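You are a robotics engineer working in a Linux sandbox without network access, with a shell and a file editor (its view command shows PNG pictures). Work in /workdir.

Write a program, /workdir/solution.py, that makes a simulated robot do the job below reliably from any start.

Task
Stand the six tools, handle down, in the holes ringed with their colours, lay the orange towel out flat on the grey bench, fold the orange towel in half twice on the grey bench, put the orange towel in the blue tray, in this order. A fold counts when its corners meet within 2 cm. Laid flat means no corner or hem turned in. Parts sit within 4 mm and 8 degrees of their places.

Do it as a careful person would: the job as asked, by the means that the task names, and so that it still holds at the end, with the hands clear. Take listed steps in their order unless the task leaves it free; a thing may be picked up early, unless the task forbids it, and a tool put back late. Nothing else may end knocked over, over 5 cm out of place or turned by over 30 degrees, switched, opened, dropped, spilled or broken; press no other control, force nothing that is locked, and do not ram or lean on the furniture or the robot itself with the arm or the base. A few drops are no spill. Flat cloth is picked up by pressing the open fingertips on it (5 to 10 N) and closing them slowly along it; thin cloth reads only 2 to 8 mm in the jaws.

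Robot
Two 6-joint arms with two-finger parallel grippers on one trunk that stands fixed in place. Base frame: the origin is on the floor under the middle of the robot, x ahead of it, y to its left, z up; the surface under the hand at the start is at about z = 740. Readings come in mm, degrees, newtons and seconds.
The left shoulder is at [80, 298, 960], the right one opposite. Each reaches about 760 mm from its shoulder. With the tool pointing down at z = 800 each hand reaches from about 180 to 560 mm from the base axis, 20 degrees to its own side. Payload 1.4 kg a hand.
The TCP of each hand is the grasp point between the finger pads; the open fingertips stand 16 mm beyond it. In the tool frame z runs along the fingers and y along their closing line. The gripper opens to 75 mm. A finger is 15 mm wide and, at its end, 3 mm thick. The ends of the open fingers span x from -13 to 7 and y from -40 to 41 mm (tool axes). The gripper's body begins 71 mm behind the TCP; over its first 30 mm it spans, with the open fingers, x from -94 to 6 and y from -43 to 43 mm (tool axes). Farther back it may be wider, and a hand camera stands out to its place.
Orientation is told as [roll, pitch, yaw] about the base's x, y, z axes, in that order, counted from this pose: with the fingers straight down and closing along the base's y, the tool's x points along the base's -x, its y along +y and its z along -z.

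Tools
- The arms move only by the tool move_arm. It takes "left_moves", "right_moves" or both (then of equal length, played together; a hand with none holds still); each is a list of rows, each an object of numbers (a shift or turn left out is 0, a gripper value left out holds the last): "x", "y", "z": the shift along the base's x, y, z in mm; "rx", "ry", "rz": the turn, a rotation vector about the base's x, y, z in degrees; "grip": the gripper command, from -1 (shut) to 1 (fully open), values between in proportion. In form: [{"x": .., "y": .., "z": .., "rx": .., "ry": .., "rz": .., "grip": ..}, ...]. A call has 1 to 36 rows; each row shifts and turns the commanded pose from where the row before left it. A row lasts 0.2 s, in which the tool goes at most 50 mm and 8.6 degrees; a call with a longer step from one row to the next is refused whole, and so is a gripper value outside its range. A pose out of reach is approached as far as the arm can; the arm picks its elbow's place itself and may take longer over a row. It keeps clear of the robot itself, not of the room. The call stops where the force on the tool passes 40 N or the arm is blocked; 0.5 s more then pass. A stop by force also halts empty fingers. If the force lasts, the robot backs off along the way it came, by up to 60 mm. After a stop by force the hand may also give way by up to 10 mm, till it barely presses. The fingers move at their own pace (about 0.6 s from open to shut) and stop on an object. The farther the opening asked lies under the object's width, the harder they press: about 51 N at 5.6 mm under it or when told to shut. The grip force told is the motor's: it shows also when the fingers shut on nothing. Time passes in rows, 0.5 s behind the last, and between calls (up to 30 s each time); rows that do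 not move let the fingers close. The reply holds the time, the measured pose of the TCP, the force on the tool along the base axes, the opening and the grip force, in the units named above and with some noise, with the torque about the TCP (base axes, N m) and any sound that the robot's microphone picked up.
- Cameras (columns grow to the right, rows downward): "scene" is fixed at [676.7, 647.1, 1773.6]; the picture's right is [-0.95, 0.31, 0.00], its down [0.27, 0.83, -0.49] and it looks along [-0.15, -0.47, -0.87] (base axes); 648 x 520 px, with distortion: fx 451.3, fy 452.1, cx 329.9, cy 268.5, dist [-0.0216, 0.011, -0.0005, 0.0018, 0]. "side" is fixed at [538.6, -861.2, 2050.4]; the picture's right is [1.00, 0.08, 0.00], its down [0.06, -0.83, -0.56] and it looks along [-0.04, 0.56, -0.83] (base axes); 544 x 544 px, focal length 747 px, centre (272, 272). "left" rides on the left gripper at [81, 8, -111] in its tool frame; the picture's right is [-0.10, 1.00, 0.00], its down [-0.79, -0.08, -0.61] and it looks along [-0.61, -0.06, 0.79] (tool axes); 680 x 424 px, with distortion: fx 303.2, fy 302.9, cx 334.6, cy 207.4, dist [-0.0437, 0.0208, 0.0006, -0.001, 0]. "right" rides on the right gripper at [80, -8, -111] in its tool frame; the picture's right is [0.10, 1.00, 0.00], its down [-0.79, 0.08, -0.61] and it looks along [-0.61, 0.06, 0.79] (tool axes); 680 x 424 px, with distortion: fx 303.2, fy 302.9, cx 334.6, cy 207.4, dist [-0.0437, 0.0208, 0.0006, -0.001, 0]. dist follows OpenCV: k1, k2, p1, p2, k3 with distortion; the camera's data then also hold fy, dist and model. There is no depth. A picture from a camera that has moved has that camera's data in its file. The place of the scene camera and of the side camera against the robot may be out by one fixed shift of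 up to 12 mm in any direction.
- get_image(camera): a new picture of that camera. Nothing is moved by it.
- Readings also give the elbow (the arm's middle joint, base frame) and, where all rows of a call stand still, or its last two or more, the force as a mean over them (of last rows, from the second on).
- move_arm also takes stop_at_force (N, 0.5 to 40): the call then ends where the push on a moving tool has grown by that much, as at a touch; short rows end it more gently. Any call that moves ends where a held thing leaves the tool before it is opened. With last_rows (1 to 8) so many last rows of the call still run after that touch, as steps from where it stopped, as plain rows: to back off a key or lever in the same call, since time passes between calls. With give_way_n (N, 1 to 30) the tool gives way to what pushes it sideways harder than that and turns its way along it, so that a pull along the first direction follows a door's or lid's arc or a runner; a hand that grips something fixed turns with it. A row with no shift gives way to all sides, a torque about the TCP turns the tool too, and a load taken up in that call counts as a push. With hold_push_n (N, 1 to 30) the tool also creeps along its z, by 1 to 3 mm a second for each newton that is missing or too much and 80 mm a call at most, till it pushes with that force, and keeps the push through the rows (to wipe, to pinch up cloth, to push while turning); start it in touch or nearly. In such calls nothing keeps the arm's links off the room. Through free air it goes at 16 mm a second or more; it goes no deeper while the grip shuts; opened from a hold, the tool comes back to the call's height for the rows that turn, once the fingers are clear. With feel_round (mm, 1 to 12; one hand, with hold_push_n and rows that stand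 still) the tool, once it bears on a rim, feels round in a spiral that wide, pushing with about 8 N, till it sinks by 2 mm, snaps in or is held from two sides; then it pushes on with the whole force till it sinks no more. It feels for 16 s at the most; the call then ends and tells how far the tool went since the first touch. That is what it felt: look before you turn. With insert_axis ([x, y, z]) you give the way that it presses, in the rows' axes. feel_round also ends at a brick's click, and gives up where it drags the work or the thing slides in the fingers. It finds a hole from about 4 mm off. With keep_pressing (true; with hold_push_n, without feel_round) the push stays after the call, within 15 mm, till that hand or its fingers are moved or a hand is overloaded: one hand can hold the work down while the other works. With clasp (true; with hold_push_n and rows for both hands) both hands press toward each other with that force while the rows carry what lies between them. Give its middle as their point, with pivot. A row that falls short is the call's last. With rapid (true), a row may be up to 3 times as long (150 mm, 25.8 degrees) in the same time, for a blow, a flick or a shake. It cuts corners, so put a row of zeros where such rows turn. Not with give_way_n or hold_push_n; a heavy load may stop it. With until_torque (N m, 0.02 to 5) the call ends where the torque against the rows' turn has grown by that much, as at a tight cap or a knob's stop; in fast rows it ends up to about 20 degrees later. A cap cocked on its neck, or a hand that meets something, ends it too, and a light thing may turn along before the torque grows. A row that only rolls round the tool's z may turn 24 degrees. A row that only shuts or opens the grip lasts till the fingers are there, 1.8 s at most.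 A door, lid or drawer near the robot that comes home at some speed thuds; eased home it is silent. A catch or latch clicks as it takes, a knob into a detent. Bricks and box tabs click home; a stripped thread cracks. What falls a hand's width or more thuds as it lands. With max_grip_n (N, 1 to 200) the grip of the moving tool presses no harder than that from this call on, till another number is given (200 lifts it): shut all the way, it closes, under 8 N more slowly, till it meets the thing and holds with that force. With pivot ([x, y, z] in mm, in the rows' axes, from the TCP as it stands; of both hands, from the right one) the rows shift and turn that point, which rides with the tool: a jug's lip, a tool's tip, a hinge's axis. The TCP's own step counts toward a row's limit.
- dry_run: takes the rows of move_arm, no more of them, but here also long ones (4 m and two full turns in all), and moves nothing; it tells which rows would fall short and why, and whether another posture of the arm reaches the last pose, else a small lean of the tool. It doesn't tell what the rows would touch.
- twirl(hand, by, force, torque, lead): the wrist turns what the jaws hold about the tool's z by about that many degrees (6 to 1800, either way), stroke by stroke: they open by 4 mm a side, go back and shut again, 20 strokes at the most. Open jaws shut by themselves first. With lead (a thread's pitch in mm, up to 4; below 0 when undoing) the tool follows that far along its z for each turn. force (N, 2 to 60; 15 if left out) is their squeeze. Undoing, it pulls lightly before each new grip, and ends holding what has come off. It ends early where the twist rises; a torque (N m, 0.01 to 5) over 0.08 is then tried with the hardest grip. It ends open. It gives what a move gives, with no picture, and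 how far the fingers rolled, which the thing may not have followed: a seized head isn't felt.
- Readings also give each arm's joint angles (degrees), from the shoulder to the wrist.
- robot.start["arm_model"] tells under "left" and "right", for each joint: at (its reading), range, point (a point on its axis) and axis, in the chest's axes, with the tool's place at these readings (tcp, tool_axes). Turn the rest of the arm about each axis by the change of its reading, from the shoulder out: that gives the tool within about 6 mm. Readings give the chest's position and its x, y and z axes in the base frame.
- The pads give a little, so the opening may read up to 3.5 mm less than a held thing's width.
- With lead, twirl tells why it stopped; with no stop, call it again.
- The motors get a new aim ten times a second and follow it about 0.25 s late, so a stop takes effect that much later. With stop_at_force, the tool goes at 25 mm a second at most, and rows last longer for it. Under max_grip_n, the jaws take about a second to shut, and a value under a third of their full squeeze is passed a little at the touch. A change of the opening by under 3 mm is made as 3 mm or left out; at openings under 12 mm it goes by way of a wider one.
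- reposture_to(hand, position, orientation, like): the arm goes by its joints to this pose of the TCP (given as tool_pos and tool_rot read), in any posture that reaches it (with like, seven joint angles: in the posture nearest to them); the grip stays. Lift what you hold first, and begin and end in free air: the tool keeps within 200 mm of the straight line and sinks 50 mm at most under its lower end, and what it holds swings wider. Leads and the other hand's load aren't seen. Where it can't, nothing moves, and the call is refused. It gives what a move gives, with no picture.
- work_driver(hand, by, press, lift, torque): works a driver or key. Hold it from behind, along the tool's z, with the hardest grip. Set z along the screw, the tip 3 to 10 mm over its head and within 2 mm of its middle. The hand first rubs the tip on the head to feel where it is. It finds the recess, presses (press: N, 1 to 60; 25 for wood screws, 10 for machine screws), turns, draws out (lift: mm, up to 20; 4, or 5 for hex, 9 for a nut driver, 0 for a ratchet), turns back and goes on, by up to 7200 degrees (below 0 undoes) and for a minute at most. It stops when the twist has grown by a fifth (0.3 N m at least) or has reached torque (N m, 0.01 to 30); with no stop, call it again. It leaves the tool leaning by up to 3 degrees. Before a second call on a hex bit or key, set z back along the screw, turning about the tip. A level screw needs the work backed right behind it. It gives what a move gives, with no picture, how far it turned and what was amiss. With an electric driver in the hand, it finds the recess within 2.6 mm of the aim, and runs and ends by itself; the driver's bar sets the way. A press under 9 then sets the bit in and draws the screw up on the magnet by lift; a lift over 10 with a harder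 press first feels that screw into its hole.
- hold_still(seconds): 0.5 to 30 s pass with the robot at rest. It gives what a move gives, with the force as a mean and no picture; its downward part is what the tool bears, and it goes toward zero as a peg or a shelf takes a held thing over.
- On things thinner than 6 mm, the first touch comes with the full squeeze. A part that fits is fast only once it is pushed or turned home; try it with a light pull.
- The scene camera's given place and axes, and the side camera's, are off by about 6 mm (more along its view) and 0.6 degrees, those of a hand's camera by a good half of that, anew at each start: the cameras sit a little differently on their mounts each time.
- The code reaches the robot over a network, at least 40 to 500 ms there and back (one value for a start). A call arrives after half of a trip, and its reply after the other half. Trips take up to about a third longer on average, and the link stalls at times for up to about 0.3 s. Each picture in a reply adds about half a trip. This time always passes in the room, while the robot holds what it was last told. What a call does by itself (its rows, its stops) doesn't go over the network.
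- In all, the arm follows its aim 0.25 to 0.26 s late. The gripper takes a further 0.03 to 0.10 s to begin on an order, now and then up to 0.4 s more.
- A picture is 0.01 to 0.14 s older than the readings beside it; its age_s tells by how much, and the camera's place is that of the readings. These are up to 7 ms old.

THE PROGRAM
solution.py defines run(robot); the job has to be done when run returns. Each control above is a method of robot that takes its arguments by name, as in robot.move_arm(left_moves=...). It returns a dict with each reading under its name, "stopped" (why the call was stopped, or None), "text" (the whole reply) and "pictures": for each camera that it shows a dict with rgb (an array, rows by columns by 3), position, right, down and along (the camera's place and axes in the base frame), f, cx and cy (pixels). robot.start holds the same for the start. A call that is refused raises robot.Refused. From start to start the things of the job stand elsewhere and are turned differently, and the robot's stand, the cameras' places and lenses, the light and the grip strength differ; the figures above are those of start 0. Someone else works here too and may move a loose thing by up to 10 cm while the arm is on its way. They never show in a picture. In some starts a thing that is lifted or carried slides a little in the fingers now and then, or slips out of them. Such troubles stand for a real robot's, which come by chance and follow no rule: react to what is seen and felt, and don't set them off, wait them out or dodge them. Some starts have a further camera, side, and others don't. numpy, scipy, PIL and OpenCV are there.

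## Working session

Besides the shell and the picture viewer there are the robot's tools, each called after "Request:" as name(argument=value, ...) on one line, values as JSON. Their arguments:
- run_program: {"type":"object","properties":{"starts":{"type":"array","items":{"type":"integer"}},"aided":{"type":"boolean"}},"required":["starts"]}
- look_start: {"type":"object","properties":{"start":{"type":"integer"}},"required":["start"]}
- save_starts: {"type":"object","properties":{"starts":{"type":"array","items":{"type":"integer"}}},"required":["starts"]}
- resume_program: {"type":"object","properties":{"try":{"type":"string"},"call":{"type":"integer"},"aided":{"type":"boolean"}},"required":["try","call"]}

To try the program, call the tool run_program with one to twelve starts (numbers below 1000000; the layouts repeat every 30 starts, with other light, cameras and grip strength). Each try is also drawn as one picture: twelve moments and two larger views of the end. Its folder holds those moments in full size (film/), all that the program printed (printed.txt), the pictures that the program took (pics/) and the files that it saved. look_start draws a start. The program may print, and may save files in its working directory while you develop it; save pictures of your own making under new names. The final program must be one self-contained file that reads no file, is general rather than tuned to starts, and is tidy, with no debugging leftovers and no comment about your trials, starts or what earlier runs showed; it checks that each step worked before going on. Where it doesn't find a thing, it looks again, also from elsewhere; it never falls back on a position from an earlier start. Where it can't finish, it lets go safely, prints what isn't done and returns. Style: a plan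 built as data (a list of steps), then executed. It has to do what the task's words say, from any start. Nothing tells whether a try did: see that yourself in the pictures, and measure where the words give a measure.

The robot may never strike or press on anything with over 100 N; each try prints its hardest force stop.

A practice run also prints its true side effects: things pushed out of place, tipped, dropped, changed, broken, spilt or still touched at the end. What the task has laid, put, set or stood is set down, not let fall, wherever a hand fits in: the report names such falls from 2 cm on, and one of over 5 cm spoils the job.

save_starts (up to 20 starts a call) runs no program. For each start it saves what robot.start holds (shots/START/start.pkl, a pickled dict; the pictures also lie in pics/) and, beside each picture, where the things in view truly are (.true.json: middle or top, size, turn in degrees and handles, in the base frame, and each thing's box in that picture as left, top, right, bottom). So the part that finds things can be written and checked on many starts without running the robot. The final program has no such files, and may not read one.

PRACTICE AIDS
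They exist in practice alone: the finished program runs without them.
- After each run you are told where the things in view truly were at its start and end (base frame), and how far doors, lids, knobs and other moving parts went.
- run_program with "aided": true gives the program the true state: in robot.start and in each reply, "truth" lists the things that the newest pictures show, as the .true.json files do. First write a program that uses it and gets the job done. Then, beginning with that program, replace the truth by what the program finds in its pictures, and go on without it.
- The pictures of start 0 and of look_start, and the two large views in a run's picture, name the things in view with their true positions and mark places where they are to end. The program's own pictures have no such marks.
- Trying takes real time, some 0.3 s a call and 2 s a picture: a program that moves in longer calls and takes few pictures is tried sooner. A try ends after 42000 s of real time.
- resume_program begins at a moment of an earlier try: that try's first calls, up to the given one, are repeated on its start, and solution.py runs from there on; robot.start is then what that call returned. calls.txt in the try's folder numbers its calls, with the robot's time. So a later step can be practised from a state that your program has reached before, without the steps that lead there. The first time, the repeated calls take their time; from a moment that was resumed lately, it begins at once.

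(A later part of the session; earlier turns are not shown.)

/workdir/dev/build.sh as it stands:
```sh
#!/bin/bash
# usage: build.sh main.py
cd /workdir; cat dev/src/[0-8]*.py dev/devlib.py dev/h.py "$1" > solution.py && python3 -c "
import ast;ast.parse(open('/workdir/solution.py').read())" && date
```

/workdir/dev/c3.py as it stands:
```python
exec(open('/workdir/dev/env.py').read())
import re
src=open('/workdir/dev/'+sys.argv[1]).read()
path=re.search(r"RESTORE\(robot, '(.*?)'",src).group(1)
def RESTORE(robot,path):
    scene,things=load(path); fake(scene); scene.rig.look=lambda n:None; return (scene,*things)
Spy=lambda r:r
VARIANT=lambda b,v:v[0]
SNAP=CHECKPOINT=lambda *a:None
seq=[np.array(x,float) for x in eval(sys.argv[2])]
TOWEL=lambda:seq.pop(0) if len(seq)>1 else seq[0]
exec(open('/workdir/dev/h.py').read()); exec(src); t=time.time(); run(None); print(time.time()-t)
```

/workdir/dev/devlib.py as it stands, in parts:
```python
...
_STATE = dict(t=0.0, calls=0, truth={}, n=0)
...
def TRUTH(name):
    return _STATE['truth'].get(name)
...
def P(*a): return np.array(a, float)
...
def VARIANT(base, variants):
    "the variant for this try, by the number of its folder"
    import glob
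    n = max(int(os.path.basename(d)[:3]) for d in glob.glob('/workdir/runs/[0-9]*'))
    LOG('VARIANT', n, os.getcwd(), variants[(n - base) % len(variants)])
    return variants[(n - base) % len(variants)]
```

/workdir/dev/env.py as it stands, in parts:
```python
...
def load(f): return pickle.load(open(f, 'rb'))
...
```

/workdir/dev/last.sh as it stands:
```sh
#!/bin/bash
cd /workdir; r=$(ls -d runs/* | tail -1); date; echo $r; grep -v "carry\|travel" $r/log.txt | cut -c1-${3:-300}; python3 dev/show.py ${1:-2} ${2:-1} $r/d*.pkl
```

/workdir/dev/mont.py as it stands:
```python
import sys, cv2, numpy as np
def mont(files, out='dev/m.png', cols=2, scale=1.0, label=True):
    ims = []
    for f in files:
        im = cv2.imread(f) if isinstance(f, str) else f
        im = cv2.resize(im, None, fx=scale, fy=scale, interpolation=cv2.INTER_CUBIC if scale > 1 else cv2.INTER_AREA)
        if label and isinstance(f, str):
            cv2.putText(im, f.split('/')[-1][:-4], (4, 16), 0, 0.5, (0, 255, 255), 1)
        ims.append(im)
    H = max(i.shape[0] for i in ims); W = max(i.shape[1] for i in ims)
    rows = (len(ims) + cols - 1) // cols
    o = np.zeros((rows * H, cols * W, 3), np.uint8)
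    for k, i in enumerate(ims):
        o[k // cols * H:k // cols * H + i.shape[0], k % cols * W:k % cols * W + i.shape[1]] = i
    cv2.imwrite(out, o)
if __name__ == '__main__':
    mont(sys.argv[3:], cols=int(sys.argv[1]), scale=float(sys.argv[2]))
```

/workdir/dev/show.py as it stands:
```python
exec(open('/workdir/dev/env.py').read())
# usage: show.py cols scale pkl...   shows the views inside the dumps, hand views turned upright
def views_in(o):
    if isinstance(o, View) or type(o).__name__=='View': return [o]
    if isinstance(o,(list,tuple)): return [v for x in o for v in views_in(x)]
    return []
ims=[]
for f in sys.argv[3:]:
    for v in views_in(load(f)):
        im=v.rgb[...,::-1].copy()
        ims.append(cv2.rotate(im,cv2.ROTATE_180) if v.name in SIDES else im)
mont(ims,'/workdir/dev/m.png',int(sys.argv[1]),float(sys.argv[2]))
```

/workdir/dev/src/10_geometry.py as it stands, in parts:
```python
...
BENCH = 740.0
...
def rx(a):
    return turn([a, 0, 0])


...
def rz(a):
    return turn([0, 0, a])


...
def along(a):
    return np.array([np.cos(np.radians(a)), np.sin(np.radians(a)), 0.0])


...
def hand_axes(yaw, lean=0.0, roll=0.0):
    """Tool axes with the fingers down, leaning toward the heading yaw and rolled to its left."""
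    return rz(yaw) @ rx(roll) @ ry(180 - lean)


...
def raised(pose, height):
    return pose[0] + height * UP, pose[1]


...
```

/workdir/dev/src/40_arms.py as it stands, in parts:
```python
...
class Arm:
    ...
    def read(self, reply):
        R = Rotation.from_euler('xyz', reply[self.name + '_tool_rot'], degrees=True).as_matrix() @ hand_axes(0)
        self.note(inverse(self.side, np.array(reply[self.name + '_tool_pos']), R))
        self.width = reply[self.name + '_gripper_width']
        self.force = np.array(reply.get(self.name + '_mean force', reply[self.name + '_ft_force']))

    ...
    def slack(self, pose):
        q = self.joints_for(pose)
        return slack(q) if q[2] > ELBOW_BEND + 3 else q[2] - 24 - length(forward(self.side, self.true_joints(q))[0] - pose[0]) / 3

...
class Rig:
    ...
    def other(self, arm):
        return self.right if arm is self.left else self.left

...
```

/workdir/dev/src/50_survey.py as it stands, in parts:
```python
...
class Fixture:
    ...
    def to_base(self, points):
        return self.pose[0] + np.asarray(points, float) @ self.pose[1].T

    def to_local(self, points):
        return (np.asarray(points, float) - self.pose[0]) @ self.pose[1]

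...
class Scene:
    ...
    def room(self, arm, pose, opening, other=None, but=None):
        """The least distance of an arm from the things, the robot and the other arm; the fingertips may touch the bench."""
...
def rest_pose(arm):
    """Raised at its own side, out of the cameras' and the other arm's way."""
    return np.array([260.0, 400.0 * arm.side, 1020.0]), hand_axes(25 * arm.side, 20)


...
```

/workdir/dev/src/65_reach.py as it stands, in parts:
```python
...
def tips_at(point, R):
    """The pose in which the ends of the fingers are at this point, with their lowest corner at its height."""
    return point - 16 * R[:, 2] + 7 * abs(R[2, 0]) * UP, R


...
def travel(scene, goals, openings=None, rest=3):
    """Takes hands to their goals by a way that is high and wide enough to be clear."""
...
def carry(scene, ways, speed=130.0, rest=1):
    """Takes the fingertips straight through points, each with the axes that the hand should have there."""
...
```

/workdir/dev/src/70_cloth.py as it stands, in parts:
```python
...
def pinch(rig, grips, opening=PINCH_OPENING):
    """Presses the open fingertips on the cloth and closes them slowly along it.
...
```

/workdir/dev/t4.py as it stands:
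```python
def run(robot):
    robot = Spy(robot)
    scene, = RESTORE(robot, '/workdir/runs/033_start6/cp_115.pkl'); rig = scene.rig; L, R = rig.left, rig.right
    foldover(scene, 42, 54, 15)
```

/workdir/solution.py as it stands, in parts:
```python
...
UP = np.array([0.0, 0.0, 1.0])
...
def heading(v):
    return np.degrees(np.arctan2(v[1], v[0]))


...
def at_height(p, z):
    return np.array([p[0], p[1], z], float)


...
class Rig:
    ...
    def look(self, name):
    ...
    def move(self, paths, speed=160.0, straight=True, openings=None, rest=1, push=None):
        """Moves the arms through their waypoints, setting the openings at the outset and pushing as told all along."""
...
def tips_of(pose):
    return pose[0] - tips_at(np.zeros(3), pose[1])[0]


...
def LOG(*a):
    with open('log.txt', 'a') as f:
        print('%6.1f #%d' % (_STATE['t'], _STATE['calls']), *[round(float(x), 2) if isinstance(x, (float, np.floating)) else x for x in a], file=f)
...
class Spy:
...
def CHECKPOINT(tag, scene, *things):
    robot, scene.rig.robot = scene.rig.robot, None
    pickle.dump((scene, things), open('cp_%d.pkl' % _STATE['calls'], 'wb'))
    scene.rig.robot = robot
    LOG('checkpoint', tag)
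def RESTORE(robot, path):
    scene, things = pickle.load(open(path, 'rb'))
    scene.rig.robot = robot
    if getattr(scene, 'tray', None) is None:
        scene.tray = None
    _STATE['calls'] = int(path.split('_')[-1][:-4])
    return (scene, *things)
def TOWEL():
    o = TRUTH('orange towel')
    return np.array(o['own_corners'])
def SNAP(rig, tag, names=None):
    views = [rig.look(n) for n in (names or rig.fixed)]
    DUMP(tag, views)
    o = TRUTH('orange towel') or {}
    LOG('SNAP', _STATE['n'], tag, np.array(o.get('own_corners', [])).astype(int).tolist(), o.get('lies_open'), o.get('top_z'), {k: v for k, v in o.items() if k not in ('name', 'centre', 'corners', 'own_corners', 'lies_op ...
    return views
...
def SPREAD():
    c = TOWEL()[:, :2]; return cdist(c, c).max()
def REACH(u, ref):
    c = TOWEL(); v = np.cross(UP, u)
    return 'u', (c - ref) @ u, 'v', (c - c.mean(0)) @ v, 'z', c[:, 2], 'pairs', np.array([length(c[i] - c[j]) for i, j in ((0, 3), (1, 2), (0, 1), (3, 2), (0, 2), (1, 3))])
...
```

```bash
cd /workdir/dev; cat > e1.py <<'E'
exec(open('/workdir/dev/env.py').read())
scene,_=load('/workdir/runs/033_start6/cp_115.pkl'); rig=scene.rig; L,R=rig.left,rig.right
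for y in (83.4,90,97):
  for x in (235,250,265,280,300):
    out=[]
    for lean in (12,20):
        axes = {L: hand_axes(180, lean), R: hand_axes(0, lean)}
        g={k:tips_at(P(x,-26,BENCH)+k.side*81*along(y), rz(y)@rx(-3)@axes[k]) for k in axes}
        out+=[(round(scene.room(k,p,54)),round(scene.room(k,p,54,g[rig.other(k)])),round(k.slack(p))) for k,p in g.items()]
    print(y,x,out)
E
python3 e1.py
```

```text
83.4 235 [(8, -49, 40), (-3, -49, 27), (10, 10, 34), (-4, -4, 20)]
83.4 250 [(23, -46, 43), (12, -46, 29), (25, 13, 36), (11, 11, 22)]
83.4 265 [(34, -43, 45), (27, -43, 32), (33, 17, 39), (26, 17, 25)]
83.4 280 [(34, -40, 48), (34, -40, 35), (33, 20, 42), (33, 20, 28)]
83.4 300 [(34, -36, 52), (34, -36, 38), (33, 24, 46), (33, 24, 32)]
90 235 [(8, -50, 39), (8, -50, 28), (7, 7, 32), (7, 7, 22)]
90 250 [(23, -46, 41), (23, -46, 31), (22, 13, 34), (22, 13, 25)]
90 265 [(34, -43, 44), (34, -43, 33), (33, 17, 37), (33, 17, 27)]
90 280 [(34, -40, 46), (34, -40, 36), (33, 20, 39), (33, 20, 30)]
90 300 [(34, -36, 50), (34, -36, 40), (33, 24, 43), (33, 24, 34)]
97 235 [(-4, -43, 38), (9, -43, 30), (-5, -5, 30), (10, 10, 24)]
97 250 [(11, -41, 40), (24, -41, 33), (10, 10, 32), (25, 18, 27)]
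97 265 [(26, -38, 42), (34, -38, 35), (25, 20, 34), (33, 20, 30)]
97 280 [(34, -35, 45), (34, -35, 38), (33, 23, 37), (33, 23, 33)]
97 300 [(34, -32, 48), (34, -32, 42), (33, 27, 41), (33, 27, 38)]
```

```bash
cd /workdir; sed -i 's/foldover(scene, 42, 54, 15)/foldover(scene, 42, 54, 15, lean=21)/' dev/t4.py; dev/build.sh dev/t4.py
```

```text
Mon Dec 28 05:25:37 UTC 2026
```

Request:
resume_program(try="runs/033_start6", call=115, aided=true)

```text
start 6: the program ran to its end; ended at 232 s after 21 calls; force stops 0; side effects: none; picture: runs/044_start6/film.png
truly, at the start (base frame, mm): tool stand middle [601.0, 297.0, 772.0], turned -96.0 degrees; red mop brush middle [318.0, 330.0, 770.0], turned -6.0 degrees; blue ball stylus middle [361.0, 327.0, 770.0], turned -6.0 degrees; yellow sponge stick middle [403.0, 322.0, 770.0], turned -6.0 degrees; green rubber shaper middle [447.0, 320.0, 770.0], turned -6.0 degrees; purple liner brush middle [489.0, 312.0, 770.0], turned -6.0 degrees; black hole punch middle [532.0, 307.0, 770.0], turned -6.0 degrees; orange towel middle [459.0, 23.0, 762.0], its own corners [[385.0, 69.0, 743.0], [453.0, -39.0, 745.0], [578.0, -75.0, 747.0], [444.0, 84.0, 764.0]], 30% lying open; grey bench top [480.0, 15.0, 740.0], turned -90.0 degrees; blue tray top [511.0, -317.0, 744.0], turned -91.0 degrees; tool board middle [466.0, 312.0, 754.0], turned -96.0 degrees
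truly, at the end (base frame, mm): tool stand middle [601.0, 297.0, 772.0], turned -96.0 degrees; red mop brush middle [318.0, 330.0, 770.0], turned -6.0 degrees; blue ball stylus middle [361.0, 327.0, 770.0], turned -6.0 degrees; yellow sponge stick middle [403.0, 322.0, 770.0], turned -6.0 degrees; green rubber shaper middle [447.0, 320.0, 770.0], turned -6.0 degrees; purple liner brush middle [489.0, 312.0, 770.0], turned -6.0 degrees; black hole punch middle [532.0, 307.0, 770.0], turned -6.0 degrees; orange towel middle [441.0, -12.0, 752.0], its own corners [[538.0, 46.0, 766.0], [546.0, 35.0, 743.0], [551.0, 38.0, 748.0], [556.0, 41.0, 755.0]], 28% lying open; grey bench top [480.0, 15.0, 740.0], turned -90.0 degrees; blue tray top [511.0, -317.0, 744.0], turned -91.0 degrees; blue tray middle [511.0, -317.0, 755.0], turned -91.0 degrees; tool board middle [466.0, 312.0, 754.0], turned -96.0 degrees
```

```bash
cd /workdir; dev/last.sh 3 0.66
```

```text
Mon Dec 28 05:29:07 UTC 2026
runs/044_start6
 205.5 #116 [(np.float64(35.70506361478331), np.float64(21.163886485802465)), (np.float64(21.650362167813228), np.float64(11.785621706909723))] u [-15.  282.  284.4 -10.5] v [-2.3 -2.7  2.7  2.3] z [743. 743. 748. 751.] pairs [ 10.2   7.7 297.  294.9 299.4 292.6]
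 219.5 #122   shut [12.2 -5.6  2.6] [-0.5  1.6 14.2] 6.9 [6.6 6.  2. ] [-2.6 -1.6 14.4] 3.1
 219.5 #124 SNAP 1 shut [[276, 68, 744], [531, 47, 743], [534, 52, 748], [275, 71, 780]] 0.47 780.0 {}
 219.5 #124 [array([14.8, 75.9,  3.2]), array([  5.7, -72.3,   2.9])] [6.9, 3.1] u [ 14.4 270.1 272.5  13. ] v [-6.   2.   7.3 -3.2] z [744. 743. 748. 780.] pairs [ 36.1   7.7 255.9 261.7 258.5 259.8]
 219.5 #124 checkpoint shut
 222.4 #127 SNAP 2 apex [[269, 68, 861], [473, 66, 743], [475, 71, 748], [272, 71, 896]] 0.38 896.0 {}
 222.4 #127 checkpoint apex
 222.4 #127 s at apex 199.18 122.38
 226.6 #130 SNAP 3 down [[434, 67, 768], [483, 63, 743], [486, 68, 748], [446, 68, 800]] 0.26 800.0 {}
 226.6 #130 [array([-35.9,  77.6,  25. ]), array([-35.8, -76.6,  24. ])] u [-38.9  10.3  12.7 -27.1] v [-2.7 -1.1  4.2 -0.3] z [768. 743. 748. 800.] pairs [34.2  7.7 55.2 65.6 55.7 68.1]
 226.6 #130 checkpoint down
 227.8 #133 SNAP 4 open [[430, 68, 768], [482, 64, 743], [485, 68, 748], [454, 64, 799]] 0.27 799.0 {}
 231.6 #136 SNAP 5 off [[538, 46, 766], [546, 35, 743], [551, 38, 748], [556, 41, 755]] 0.28 772.0 {}
 231.6 #136 18.68 u [66.8 76.  80.7 85.3] v [ 4.9 -5.2 -1.6  1.9] z [766. 743. 748. 755.] pairs [21.7  7.7 26.7  9.1 23.6 16.7]
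 231.6 #136 checkpoint off
```

View /workdir/dev/m.png

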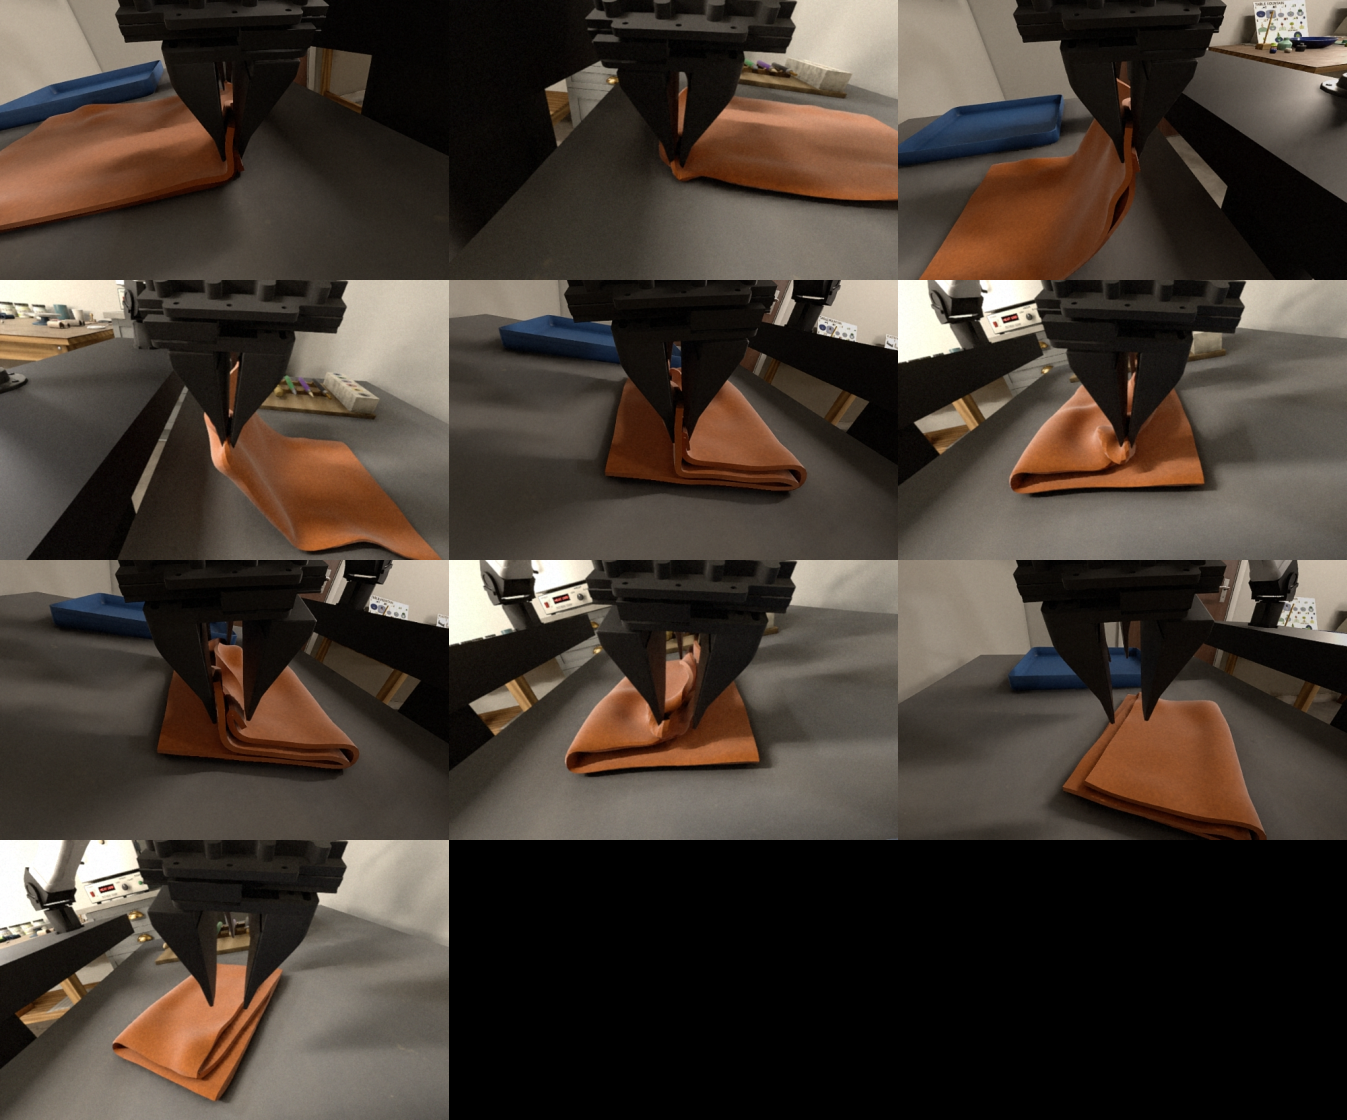

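```bash
cd /workdir; for r in runs/008* runs/009* runs/010* runs/011*; do echo $r $(stat -c %y $r/solution.py | cut -c12-19) $(stat -c %y $r/log.txt | cut -c12-19) $(ls -tr $r/pics | head -1 | xargs -I{} stat -c %y $r/pics/{} | cut -c12-19) $(tail -1 $r/calls.txt); done
cat > dev/t4.py <<'E'
def run(robot):
    robot = Spy(robot)
    scene, = RESTORE(robot, '/workdir/runs/044_start6/cp_130.pkl'); rig = scene.rig; L, R = rig.left, rig.right
    rig.look('scene'); c = TOWEL(); end = at_height(c[1], BENCH)
    y = heading(tips_of(L.pose) - tips_of(R.pose)); u = along(y - 90)
    start = {a: a.pose for a in (L, R)}
    def step(s, z, opening, tag):
        rig.move({a: [(p + s * u + z * UP, Rr)] for a, (p, Rr) in start.items()}, speed=60, openings={L: opening, R: opening}, rest=3)
        SNAP(rig, tag, ['left', 'right'])
        LOG(SPREAD(), *REACH(u, end), [(tips_of(a.pose) - end) @ np.array([u, along(y), UP]).T for a in start])
    step(12, 10, 50, 'open')
    step(35, 16, 50, 'half')
    step(65, 20, 50, 'swept')
    step(65, 70, 50, 'off')
    CHECKPOINT('off', scene)
E
dev/build.sh dev/t4.py
```

```text
runs/008_start0 00:25:50 00:30:19 00:00:00 64 138.4 s get_image
runs/008_start1 00:25:51 00:31:23 00:00:00 90 160.4 s get_image
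runs/008_start2 00:25:49 00:35:15 00:00:00 148 231.5 s get_image
runs/008_start3 00:25:50 00:29:46 00:00:00 60 114.1 s get_image
runs/008_start4 00:25:51 00:31:27 00:00:00 83 170.1 s get_image
runs/008_start9 00:25:50 00:29:57 00:00:00 64 119.6 s get_image
runs/009_start5 00:40:02 00:55:37 00:00:00 255 403.8 s move_arm
runs/009_start6 00:40:02 00:52:34 00:00:00 205 321.2 s move_arm
runs/009_start7 00:40:03 00:57:01 00:00:00 295 441.8 s move_arm
runs/009_start9 00:40:03 00:43:01 00:00:00 60 114.8 s get_image
runs/010_start8 01:08:24 01:21:40 00:00:00 248 399.1 s get_image
runs/010_start9 01:08:24 01:20:34 00:00:00 227 464.4 s get_image
runs/011_start6 01:26:57 01:29:57 00:00:00 46 82.5 s get_image
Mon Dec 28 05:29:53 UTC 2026
```

Request:
resume_program(try="runs/044_start6", call=130, aided=true)

```text
start 6: the program ran to its end; ended at 235 s after 13 calls; force stops 0; side effects: none; picture: runs/045_start6/film.png
truly, at the start (base frame, mm): tool stand middle [601.0, 297.0, 772.0], turned -96.0 degrees; red mop brush middle [318.0, 330.0, 770.0], turned -6.0 degrees; blue ball stylus middle [361.0, 327.0, 770.0], turned -6.0 degrees; yellow sponge stick middle [403.0, 322.0, 770.0], turned -6.0 degrees; green rubber shaper middle [447.0, 320.0, 770.0], turned -6.0 degrees; purple liner brush middle [489.0, 312.0, 770.0], turned -6.0 degrees; black hole punch middle [532.0, 307.0, 770.0], turned -6.0 degrees; orange towel middle [459.0, 23.0, 762.0], its own corners [[385.0, 69.0, 743.0], [453.0, -39.0, 745.0], [578.0, -75.0, 747.0], [444.0, 84.0, 764.0]], 30% lying open; grey bench top [480.0, 15.0, 740.0], turned -90.0 degrees; blue tray top [511.0, -317.0, 744.0], turned -91.0 degrees; tool board middle [466.0, 312.0, 754.0], turned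 -96.0 degrees
truly, at the end (base frame, mm): tool stand middle [601.0, 297.0, 772.0], turned -96.0 degrees; red mop brush middle [318.0, 330.0, 770.0], turned -6.0 degrees; blue ball stylus middle [361.0, 327.0, 770.0], turned -6.0 degrees; yellow sponge stick middle [403.0, 322.0, 770.0], turned -6.0 degrees; green rubber shaper middle [447.0, 320.0, 770.0], turned -6.0 degrees; purple liner brush middle [489.0, 312.0, 770.0], turned -6.0 degrees; black hole punch middle [532.0, 307.0, 770.0], turned -6.0 degrees; orange towel middle [401.0, -20.0, 752.0], its own corners [[469.0, 66.0, 764.0], [481.0, 67.0, 743.0], [484.0, 71.0, 748.0], [488.0, 67.0, 756.0]], 27% lying open; grey bench top [480.0, 15.0, 740.0], turned -90.0 degrees; blue tray top [511.0, -317.0, 744.0], turned -91.0 degrees; blue tray middle [511.0, -317.0, 755.0], turned -91.0 degrees; tool board middle [466.0, 312.0, 754.0], turned -96.0 degrees
```

```bash
cd /workdir; dev/last.sh 2 0.66
```

```text
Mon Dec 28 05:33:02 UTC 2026
runs/045_start6
 228.6 #134 SNAP 1 open [[465, 62, 775], [483, 63, 743], [486, 68, 748], [475, 64, 781]] 0.27 781.0 {}
 228.6 #134 21.84 u [-17.8   0.    2.4  -8.1] v [-3.6 -0.6  4.7 -0.5] z [775. 743. 748. 781.] pairs [11.8  7.7 36.7 35.  34.7 38.8] [array([-32.3, -22.6,  36.7]), array([ -33.6, -169.6,   36.6])]
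 230.5 #137 SNAP 2 half [[471, 61, 764], [483, 64, 743], [486, 68, 748], [489, 64, 756]] 0.27 777.0 {}
 230.5 #137 18.25 u [-11.7  -0.1   2.4   5.8] v [-4.5 -0.2  4.1  0.5] z [764. 743. 748. 756.] pairs [19.9  7.1 24.4  9.4 23.  14.3] [array([ -9.9, -22.3,  43.6]), array([ -11.2, -171.4,   42. ])]
 232.5 #140 SNAP 3 swept [[470, 67, 759], [481, 67, 743], [484, 71, 748], [488, 67, 753]] 0.27 775.0 {}
 232.5 #140 18.0 u [-13.4  -2.4   0.1   4.5] v [-2.2 -1.   3.3 -0.2] z [759. 743. 748. 753.] pairs [19.   7.1 19.4  7.5 18.2 12.2] [array([ -0.2, -14.7,  15.7]), array([  18. , -170.9,   47. ])]
 235.2 #143 SNAP 4 off [[469, 66, 764], [481, 67, 743], [484, 71, 748], [488, 67, 756]] 0.27 774.0 {}
 235.2 #143 19.03 u [-14.2  -2.4   0.1   4.5] v [-3.  -0.7  3.6  0.1] z [764. 743. 748. 756.] pairs [20.6  7.1 24.2  9.8 22.5 14.8] [array([ 10.4, -19.8,  44.1]), array([  18. , -171.3,   94.5])]
 235.2 #143 checkpoint off
```

View /workdir/dev/m.png

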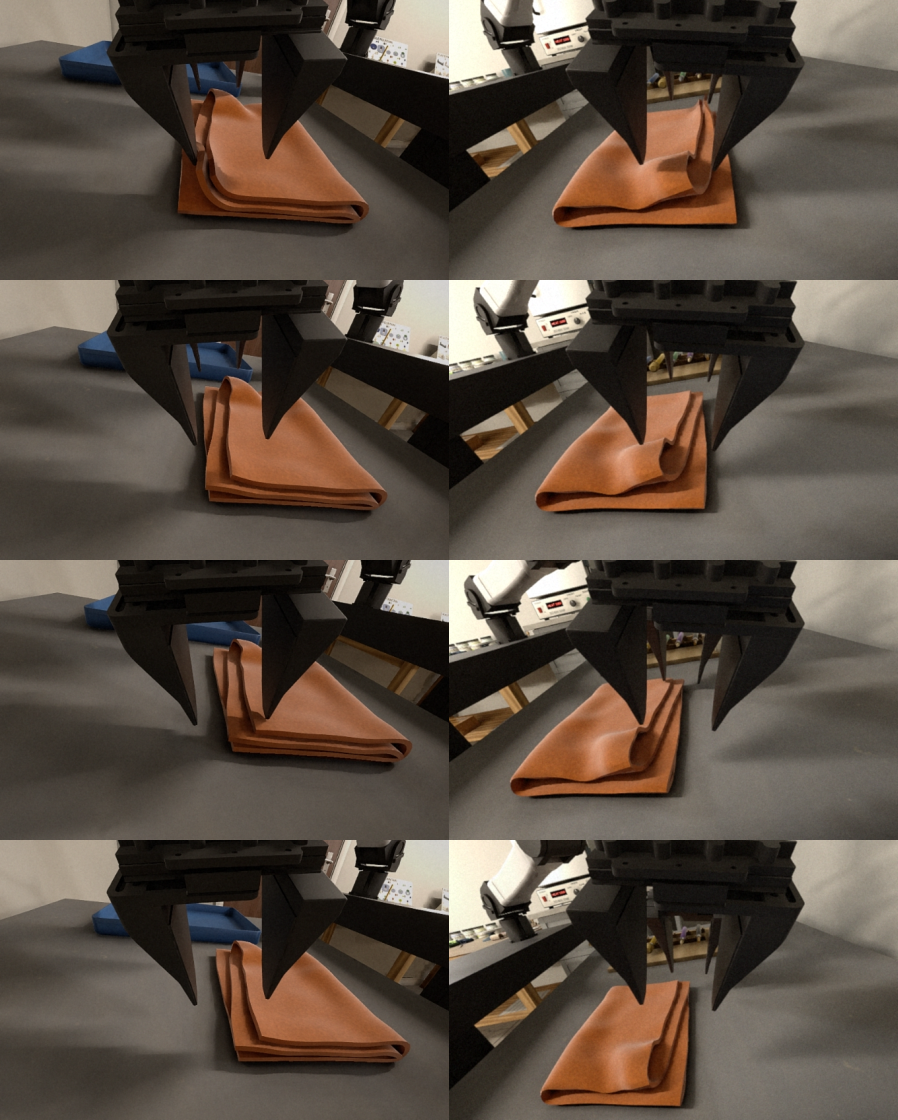

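```bash
cd /workdir; python3 - <<'E'
import json,glob
for n in range(20):
    T={}
    for f in glob.glob(f'shots/{n}/pics/*.true.json'):
        for t in json.load(open(f))['things']: T.setdefault(t['name'],{}).update(t)
    g=lambda k:T.get(k,{})
    print(n,'tray',g('blue tray').get('top'),g('blue tray').get('yaw'),g('blue tray').get('size'),'board',g('tool board').get('centre'),g('tool board').get('yaw'),'stand',g('tool stand').get('centre'),'bench',g('grey bench').get('top'),g('grey bench').get('yaw'),'towel',g('orange towel').get('centre'), len(glob.glob(f'shots/{n}/pics/*.png')))
E
sed -n 1,30p dev/src/30_board.py
```

```text
0 tray [510.0, -268.0, 744.0] -87.0 [240.0, 300.0, 30.0] board [486.0, 256.0, 754.0] -84.0 stand [621.0, 271.0, 772.0] bench [530.0, 15.0, 740.0] -90.0 towel [507.0, 21.0, 763.0] 4
1 tray [501.0, -352.0, 744.0] -89.0 [228.0, 288.0] board [491.0, 231.0, 754.0] -99.0 stand [625.0, 211.0, 772.0] bench [530.0, -35.0, 740.0] -90.0 towel [509.0, -27.0, 762.0] 4
2 tray [507.0, -406.0, 744.0] -92.0 [228.0, 288.0] board [396.0, 255.0, 754.0] -93.0 stand [532.0, 247.0, 772.0] bench [530.0, -85.0, 740.0] -90.0 towel [509.0, -77.0, 762.0] 4
3 tray [564.0, -375.0, 744.0] -92.0 [228.0, 288.0] board [392.0, 251.0, 754.0] -98.0 stand [526.0, 233.0, 772.0] bench [480.0, -85.0, 740.0] -90.0 towel [459.0, -77.0, 762.0] 4
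4 tray [431.0, -328.0, 744.0] -86.0 [240.0, 300.0, 30.0] board [480.0, 339.0, 754.0] -87.0 stand [616.0, 345.0, 772.0] bench [530.0, 15.0, 740.0] -90.0 towel [509.0, 23.0, 762.0] 4
5 tray [373.0, -318.0, 744.0] -95.0 [240.0, 300.0, 30.0] board [365.0, 245.0, 754.0] -93.0 stand [501.0, 239.0, 772.0] bench [480.0, 15.0, 740.0] -90.0 towel [457.0, 22.0, 763.0] 4
6 tray [511.0, -317.0, 744.0] -91.0 [228.0, 288.0] board [466.0, 312.0, 754.0] -96.0 stand [601.0, 297.0, 772.0] bench [480.0, 15.0, 740.0] -90.0 towel [459.0, 23.0, 762.0] 4
7 tray [352.0, -332.0, 744.0] -99.0 [240.0, 300.0, 30.0] board [446.0, 272.0, 754.0] -82.0 stand [581.0, 291.0, 772.0] bench [480.0, -35.0, 740.0] -90.0 towel [459.0, -27.0, 762.0] 4
8 tray [479.0, -308.0, 744.0] -94.0 [240.0, 300.0, 30.0] board [435.0, 248.0, 754.0] -110.0 stand [562.0, 202.0, 772.0] bench [530.0, -35.0, 740.0] -90.0 towel [508.0, -28.0, 762.0] 4
9 tray [441.0, -336.0, 744.0] -79.0 [240.0, 300.0, 30.0] board [502.0, 260.0, 754.0] -70.0 stand [630.0, 307.0, 772.0] bench [530.0, -35.0, 740.0] -90.0 towel [509.0, -27.0, 762.0] 4
10 tray [413.0, -296.0, 744.0] -73.0 [240.0, 300.0, 30.0] board [423.0, 340.0, 754.0] -87.0 stand [559.0, 347.0, 772.0] bench [480.0, 15.0, 740.0] -90.0 towel [459.0, 23.0, 762.0] 4
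11 tray [579.0, -314.0, 744.0] -85.0 [228.0, 288.0] board [454.0, 262.0, 754.0] -97.0 stand [588.0, 245.0, 772.0] bench None None towel [506.0, 22.0, 763.0] 4
12 tray [420.0, -250.0, 744.0] -85.0 [240.0, 300.0, 30.0] board [395.0, 256.0, 754.0] -89.0 stand [531.0, 258.0, 772.0] bench [480.0, 15.0, 740.0] -90.0 towel [457.0, 21.0, 763.0] 4
13 tray [449.0, -284.0, 744.0] -95.0 [240.0, 300.0, 30.0] board [428.0, 307.0, 754.0] -103.0 stand [560.0, 276.0, 772.0] bench [480.0, 15.0, 740.0] -90.0 towel [459.0, 23.0, 762.0] 4
14 tray [301.0, -385.0, 744.0] -100.0 [240.0, 300.0, 30.0] board [405.0, 276.0, 754.0] -89.0 stand [541.0, 279.0, 772.0] bench [430.0, -85.0, 740.0] -90.0 towel [409.0, -77.0, 762.0] 4
15 tray [591.0, -343.0, 744.0] -87.0 [228.0, 288.0] board [402.0, 300.0, 754.0] -87.0 stand [537.0, 307.0, 772.0] bench [530.0, -35.0, 740.0] -90.0 towel [509.0, -27.0, 762.0] 4
16 tray [421.0, -303.0, 744.0] -88.0 [240.0, 300.0, 30.0] board [499.0, 267.0, 754.0] -92.0 stand [635.0, 263.0, 772.0] bench [580.0, 15.0, 740.0] -90.0 towel [558.0, 22.0, 762.0] 4
17 tray [383.0, -399.0, 744.0] -102.0 [240.0, 300.0, 30.0] board [361.0, 252.0, 754.0] -92.0 stand [497.0, 247.0, 772.0] bench [480.0, -85.0, 740.0] -90.0 towel [459.0, -77.0, 762.0] 4
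18 tray [564.0, -353.0, 744.0] -82.0 [228.0, 288.0] board [437.0, 238.0, 754.0] -97.0 stand [572.0, 222.0, 772.0] bench [530.0, -35.0, 740.0] -90.0 towel [509.0, -27.0, 762.0] 4
19 tray [410.0, -327.0, 744.0] -75.0 [240.0, 300.0, 30.0] board [514.0, 240.0, 754.0] -83.0 stand [649.0, 257.0, 772.0] bench [530.0, -35.0, 740.0] -90.0 towel [509.0, -27.0, 762.0] 4


# ---------------------------------------------------------------- the tool board
# The board's frame lies on the bench under its middle, x toward the stand, y toward the handles' ends.

BOARD_HALF, BOARD_TOP = np.array([170.0, 110.0]), 12.0
STAND_X, STAND_HALF, STAND_TOP = 136.2, np.array([27.0, 104.0]), 52.0
RING_PITCH, RING_RADIUS, HOLE_DEPTH = 34.0, 13.1, 32.0
NOTCH_X, NOTCH_Z = -149.8 + 43.0 * np.arange(6), 30.4
HANDLE_RADIUS, HANDLE_LENGTH, HANDLE_END_Y = 6.5, 110.0, 80.0
TOOL_LENGTH, HEAD_RADIUS, END_RADIUS = 155.0, 11.0, 4.0
RAIL_Y, RAIL_TOP = (-12.0, 60.0), 28.0
# Direction in Lab space in which each colour stands out from wood, stone and bench.
CONTRAST = {'red': (0, 1, 0), 'yellow': (0.2, 0, 1), 'green': (0, -1, 0), 'blue': (0, 0, -1), 'purple': (0, 0.6, -0.8),
            'black': (-0.6, 0, -0.8), 'wood': (0, 0, 1), 'stone': (1, 0, 0)}
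COLOURS = ('red', 'blue', 'yellow', 'green', 'purple', 'black')


def hole_place(index):
    return np.array([STAND_X, (index - 2.5) * RING_PITCH, STAND_TOP])


def board_outline(grow=0.0):
    return np.array([[-1, -1, 0], [1, -1, 0], [1, 1, 0], [-1, 1, 0]]) * np.append(BOARD_HALF + grow, 0)


class Outline:
    """Model edges: points, tangents, the direction into the thing, and its colour contrast."""

    def __init__(self):
```

```bash
cd /workdir; cat >> dev/h.py <<'E'
def transfer(scene, inside=45, opening=60, roll=6, force=8, lean=10, high=48, width=200, shift=0):
    global PINCH_FORCE
    rig = scene.rig; L, R = rig.left, rig.right
    rig.look('scene'); c = TOWEL(); o = TRUTH('orange towel'); LOG(o['corners'])
    PINCH_FORCE = force
    y = heading(tips_of(L.pose) - tips_of(R.pose)); u = along(y - 90); v = along(y)
    corner = at_height(c[1], BENCH)
    m = corner - (72 + shift) * u - (width - inside + opening / 2) * v
    axes = rz(y - 90) @ rx(roll) @ hand_axes(0, lean)
    pose = tips_at(m + 2 * UP, axes)
    rig.move({L: [raised(L.pose, 60), rest_pose(L)]}, straight=False)
    travel(scene, {R: raised(pose, 60)}, openings={R: opening})
    SNAP(rig, 'over', ['right'])
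    pinch(rig, {R: (raised(pose, 0), np.zeros(3))}, opening)
    SNAP(rig, 'shut', ['right', 'side'])
    LOG(R.width, (tips_of(R.pose) - corner) @ np.array([u, v, UP]).T, *REACH(u, corner))
    CHECKPOINT('shut', scene)
    tray = scene.tray; free = width - inside
    up = rz(tray.yaw) @ hand_axes(0, lean)
    def go(tag, *way):
        carry(scene, {R: [(tray.to_base([x, yy, z]), up) for x, yy, z in way]}, speed=100, rest=2)
        SNAP(rig, tag, ['side']); LOG(R.width, *REACH(u, corner))
    here = tray.to_local(tips_of(R.pose)); x = np.clip(here[0], -40, 40)
    go('up', (here[0], here[1] - 10, 25), (x, 135, high), (x, 100, high))
    go('rim', (x, 30, high - 6))
    go('in', (x, 114 - 18 - free, 30), (x, 114 - 18 - free, 14))
    SNAP(rig, 'down', ['right'])
    CHECKPOINT('down', scene)
    p, Rr = R.pose
    rig.move({R: [(p + 10 * UP, Rr)]}, speed=50, openings={R: 55}, rest=3)
    rig.move({R: [(p + 100 * UP, Rr)]}, speed=100, rest=3)
    SNAP(rig, 'off', ['right', 'side']); LOG(SPREAD(), *REACH(u, corner))
E
cat > dev/t4.py <<'E'
def run(robot):
    robot = Spy(robot)
    scene, = RESTORE(robot, '/workdir/runs/045_start6/cp_143.pkl'); rig = scene.rig; L, R = rig.left, rig.right
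    for a in (L, R): a.aim = a.q.copy() if a is None else a.aim
    transfer(scene)
E
dev/build.sh dev/t4.py; cd dev; sed -i 's/^SNAP=CHECKPOINT/TRUTH=lambda n:{"corners":0}\nSNAP=CHECKPOINT/' c3.py;  python3 c3.py t4.py "[[[469,66,764],[481,67,743],[484,71,748],[488,67,756]]]" | cut -c1-250; grep REPLY ../runs/045_start6/log.txt
```

```text
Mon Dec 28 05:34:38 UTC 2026
0
   travel 70 0 26.18 44.18
  shut [-14.6 -10.4 -15.9] [-0.3  0.3 -1.4] 4
4 [ -86.7 -197.   -13.7] u [-11.9   0.    2.7   7. ] v [-2.5 -0.7  3.5 -0.3] z [764. 743. 748. 756.] pairs [20.6  7.1 24.2  9.8 22.5 14.8]
   carry {'r': '-1/9/58/42 -1/10/45/18 -1/10/47/18'}
4 u [-11.9   0.    2.7   7. ] v [-2.5 -0.7  3.5 -0.3] z [764. 743. 748. 756.] pairs [20.6  7.1 24.2  9.8 22.5 14.8]
   carry {'r': '-1/10/49/64'}
4 u [-11.9   0.    2.7   7. ] v [-2.5 -0.7  3.5 -0.3] z [764. 743. 748. 756.] pairs [20.6  7.1 24.2  9.8 22.5 14.8]
   carry {'r': '-1/9/50/40 -1/10/53/36'}
4 u [-11.9   0.    2.7   7. ] v [-2.5 -0.7  3.5 -0.3] z [764. 743. 748. 756.] pairs [20.6  7.1 24.2  9.8 22.5 14.8]
19.03 u [-11.9   0.    2.7   7. ] v [-2.5 -0.7  3.5 -0.3] z [764. 743. 748. 756.] pairs [20.6  7.1 24.2  9.8 22.5 14.8]
0.2666738033294678
```

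Request:
resume_program(try="runs/045_start6", call=143, aided=true)

```text
start 6: the program ran to its end; ended at 264 s after 21 calls; force stops 0; side effects: towel tray tipped; picture: runs/046_start6/film.png
truly, at the start (base frame, mm): tool stand middle [601.0, 297.0, 772.0], turned -96.0 degrees; red mop brush middle [318.0, 330.0, 770.0], turned -6.0 degrees; blue ball stylus middle [361.0, 327.0, 770.0], turned -6.0 degrees; yellow sponge stick middle [403.0, 322.0, 770.0], turned -6.0 degrees; green rubber shaper middle [447.0, 320.0, 770.0], turned -6.0 degrees; purple liner brush middle [489.0, 312.0, 770.0], turned -6.0 degrees; black hole punch middle [532.0, 307.0, 770.0], turned -6.0 degrees; orange towel middle [459.0, 23.0, 762.0], its own corners [[385.0, 69.0, 743.0], [453.0, -39.0, 745.0], [578.0, -75.0, 747.0], [444.0, 84.0, 764.0]], 30% lying open; grey bench top [480.0, 15.0, 740.0], turned -90.0 degrees; blue tray top [511.0, -317.0, 744.0], turned -91.0 degrees; tool board middle [466.0, 312.0, 754.0], turned -96.0 degrees
truly, at the end (base frame, mm): tool stand middle [601.0, 297.0, 772.0], turned -96.0 degrees; red mop brush middle [318.0, 330.0, 770.0], turned -6.0 degrees; blue ball stylus middle [361.0, 327.0, 770.0], turned -6.0 degrees; yellow sponge stick middle [403.0, 322.0, 770.0], turned -6.0 degrees; green rubber shaper middle [447.0, 320.0, 770.0], turned -6.0 degrees; purple liner brush middle [489.0, 312.0, 770.0], turned -6.0 degrees; black hole punch middle [532.0, 307.0, 770.0], turned -6.0 degrees; orange towel middle [461.0, -296.0, 752.0], its own corners [[515.0, -206.0, 762.0], [526.0, -196.0, 743.0], [528.0, -191.0, 748.0], [532.0, -196.0, 756.0]], 27% lying open; grey bench top [480.0, 15.0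, 740.0], turned -90.0 degrees; tool board middle [466.0, 312.0, 754.0], turned -96.0 degrees
```

```bash
cd /workdir; dev/last.sh 3 0.66
```

```text
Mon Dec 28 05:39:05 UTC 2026
runs/046_start6
 235.3 #144 [[338.0, 86.0, 744.0], [321.0, -117.0, 750.0], [465.0, -137.0, 751.0], [488.0, 67.0, 756.0]]
 245.2 #147 SNAP 1 over [[469, 66, 764], [481, 67, 743], [484, 71, 748], [488, 67, 756]] 0.27 774.0 {}
 252.5 #151   shut [2.7 2.  2.9] [-0.9 -1.1 12.8] 8.4
 252.5 #153 SNAP 2 shut [[464, 49, 763], [477, 55, 743], [480, 59, 748], [483, 54, 756]] 0.25 781.0 {}
 252.5 #153 8.4 [ -69.2 -182.6    5.2] u [-15.8  -3.2  -0.5   2.8] v [-6.   0.8  5.   0.2] z [763. 743. 748. 756.] pairs [20.9  7.1 24.6  9.9 24.1 14.4]
 252.5 #153 checkpoint shut
 255.7 #155 SNAP 3 up [[506, -48, 762], [516, -38, 743], [519, -33, 748], [522, -38, 756]] 0.24 815.0 {}
 255.7 #155 7.3 u [32.2 41.5 44.2 47.5] v [-9.3  1.3  6.4  1.6] z [762. 743. 748. 756.] pairs [19.8  7.7 23.7  9.9 24.3 14.3]
 257.6 #157 SNAP 4 rim [[512, -115, 762], [523, -105, 743], [525, -100, 748], [529, -106, 756]] 0.24 813.0 {}
 257.6 #157 7.3 u [42.3 52.7 54.4 58.7] v [-9.1  1.5  6.7  0.9] z [762. 743. 748. 756.] pairs [20.1  7.3 24.1 10.8 24.3 14.4]
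 259.9 #158   REPLY {'heard': 'thud, thud'}
 259.9 #159 SNAP 5 in [[515, -207, 762], [526, -196, 743], [528, -191, 748], [532, -196, 756]] 0.25 788.0 {}
 259.9 #159 7.3 u [51.1 61.4 63.1 67.4] v [-10.1   1.5   6.7   1.9] z [762. 743. 748. 756.] pairs [21.1  7.3 24.6 10.2 24.9 14.3]
 259.9 #160 SNAP 6 down [[515, -207, 762], [526, -196, 743], [528, -191, 748], [532, -196, 756]] 0.25 788.0 {}
 259.9 #160 checkpoint down
 263.8 #164 SNAP 7 off [[515, -206, 762], [526, -196, 743], [528, -191, 748], [532, -196, 756]] 0.27 775.0 {}
 263.8 #164 19.85 u [51.  61.4 63.1 67.4] v [-9.4  1.3  6.4  1.7] z [762. 743. 748. 756.] pairs [20.6  7.3 24.1 10.2 24.3 14.3]
```

View /workdir/dev/m.png

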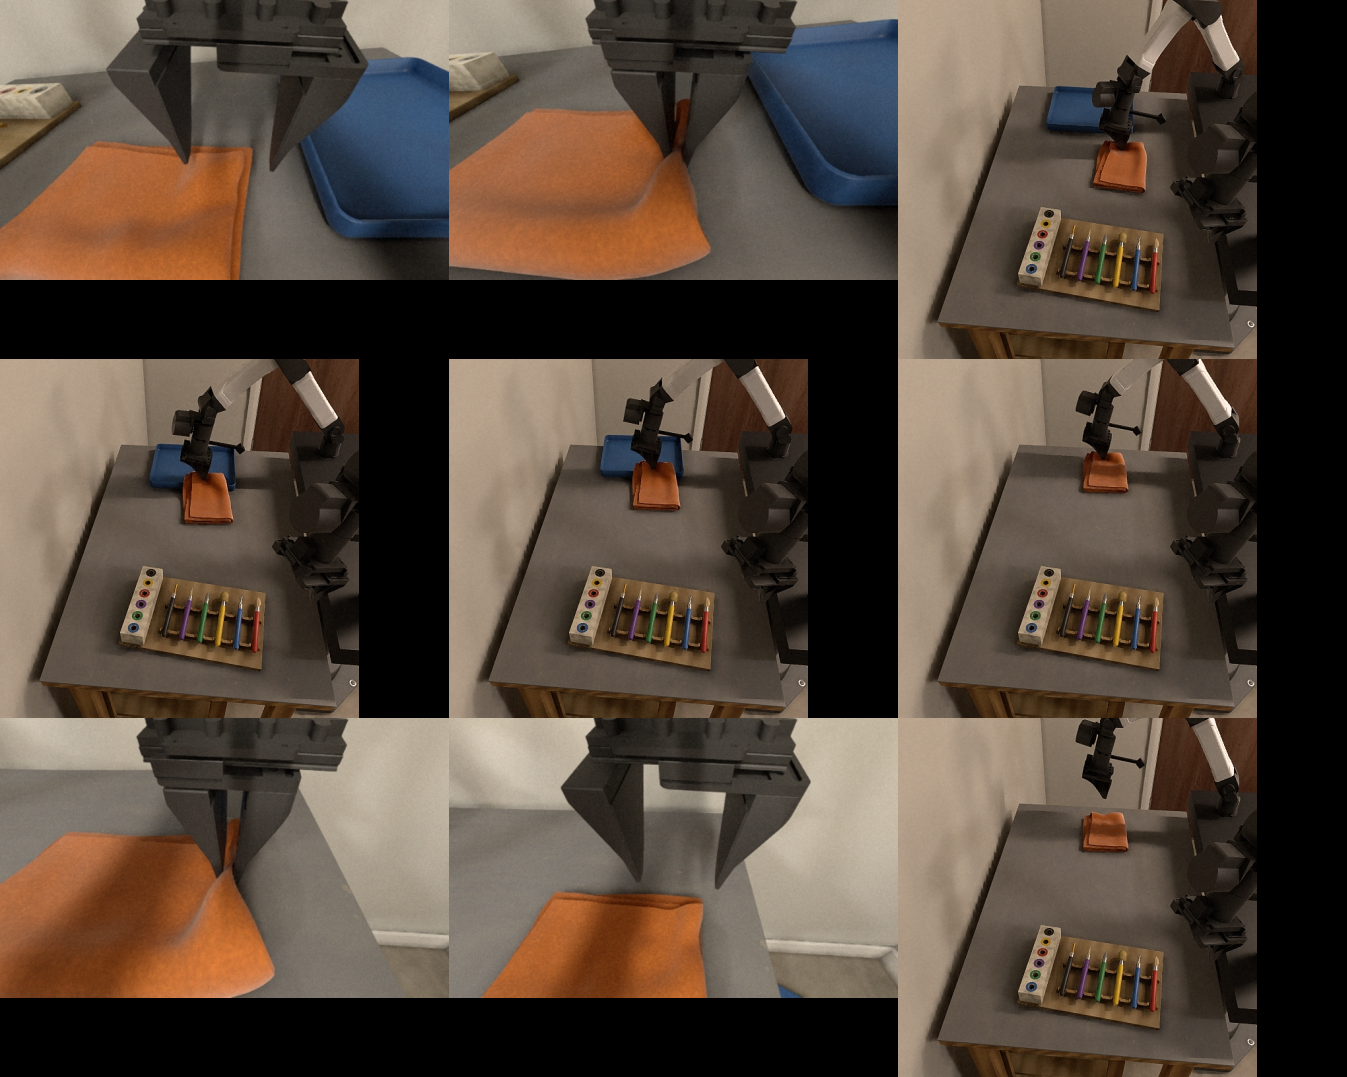

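```bash
cd /workdir; cat > dev/t4.py <<'E'
def run(robot):
    robot = Spy(robot)
    high = VARIANT(47, [105, 150])
    scene, = RESTORE(robot, '/workdir/runs/046_start6/cp_153.pkl'); rig = scene.rig; L, R = rig.left, rig.right
    tray = scene.tray; free = 160; u = along(-7); corner = P(480, 60, BENCH)
    up = rz(tray.yaw) @ hand_axes(0, 10)
    def go(tag, *way):
        carry(scene, {R: [(tray.to_base([x, yy, z]), up) for x, yy, z in way]}, speed=100, rest=2)
        SNAP(rig, tag, ['side']); LOG(R.width, tray.to_local(tips_of(R.pose)), *REACH(u, corner), (TRUTH('blue tray') or _STATE['places']['blue tray']))
    here = tray.to_local(tips_of(R.pose)); x = np.clip(here[0], -40, 40); LOG(here)
    go('up', (here[0], here[1] + 20, 60), (x, 190, high))
    go('up', (x, 100, high))
    go('rim', (x, 50, high))
    go('rim', (x, 5, high - 15))
    go('in', (x, 114 - 18 - free + 10, 40), (x, 114 - 18 - free, 14))
    SNAP(rig, 'down', ['right'])
    p, Rr = R.pose
    rig.move({R: [(p + 10 * UP, Rr)]}, speed=50, openings={R: 55}, rest=3)
    rig.move({R: [(p + 100 * UP, Rr)]}, speed=100, rest=3)
    SNAP(rig, 'off', ['right', 'side']); LOG(SPREAD(), *REACH(u, corner))
E
dev/build.sh dev/t4.py
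```

```text
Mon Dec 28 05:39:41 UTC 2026
```

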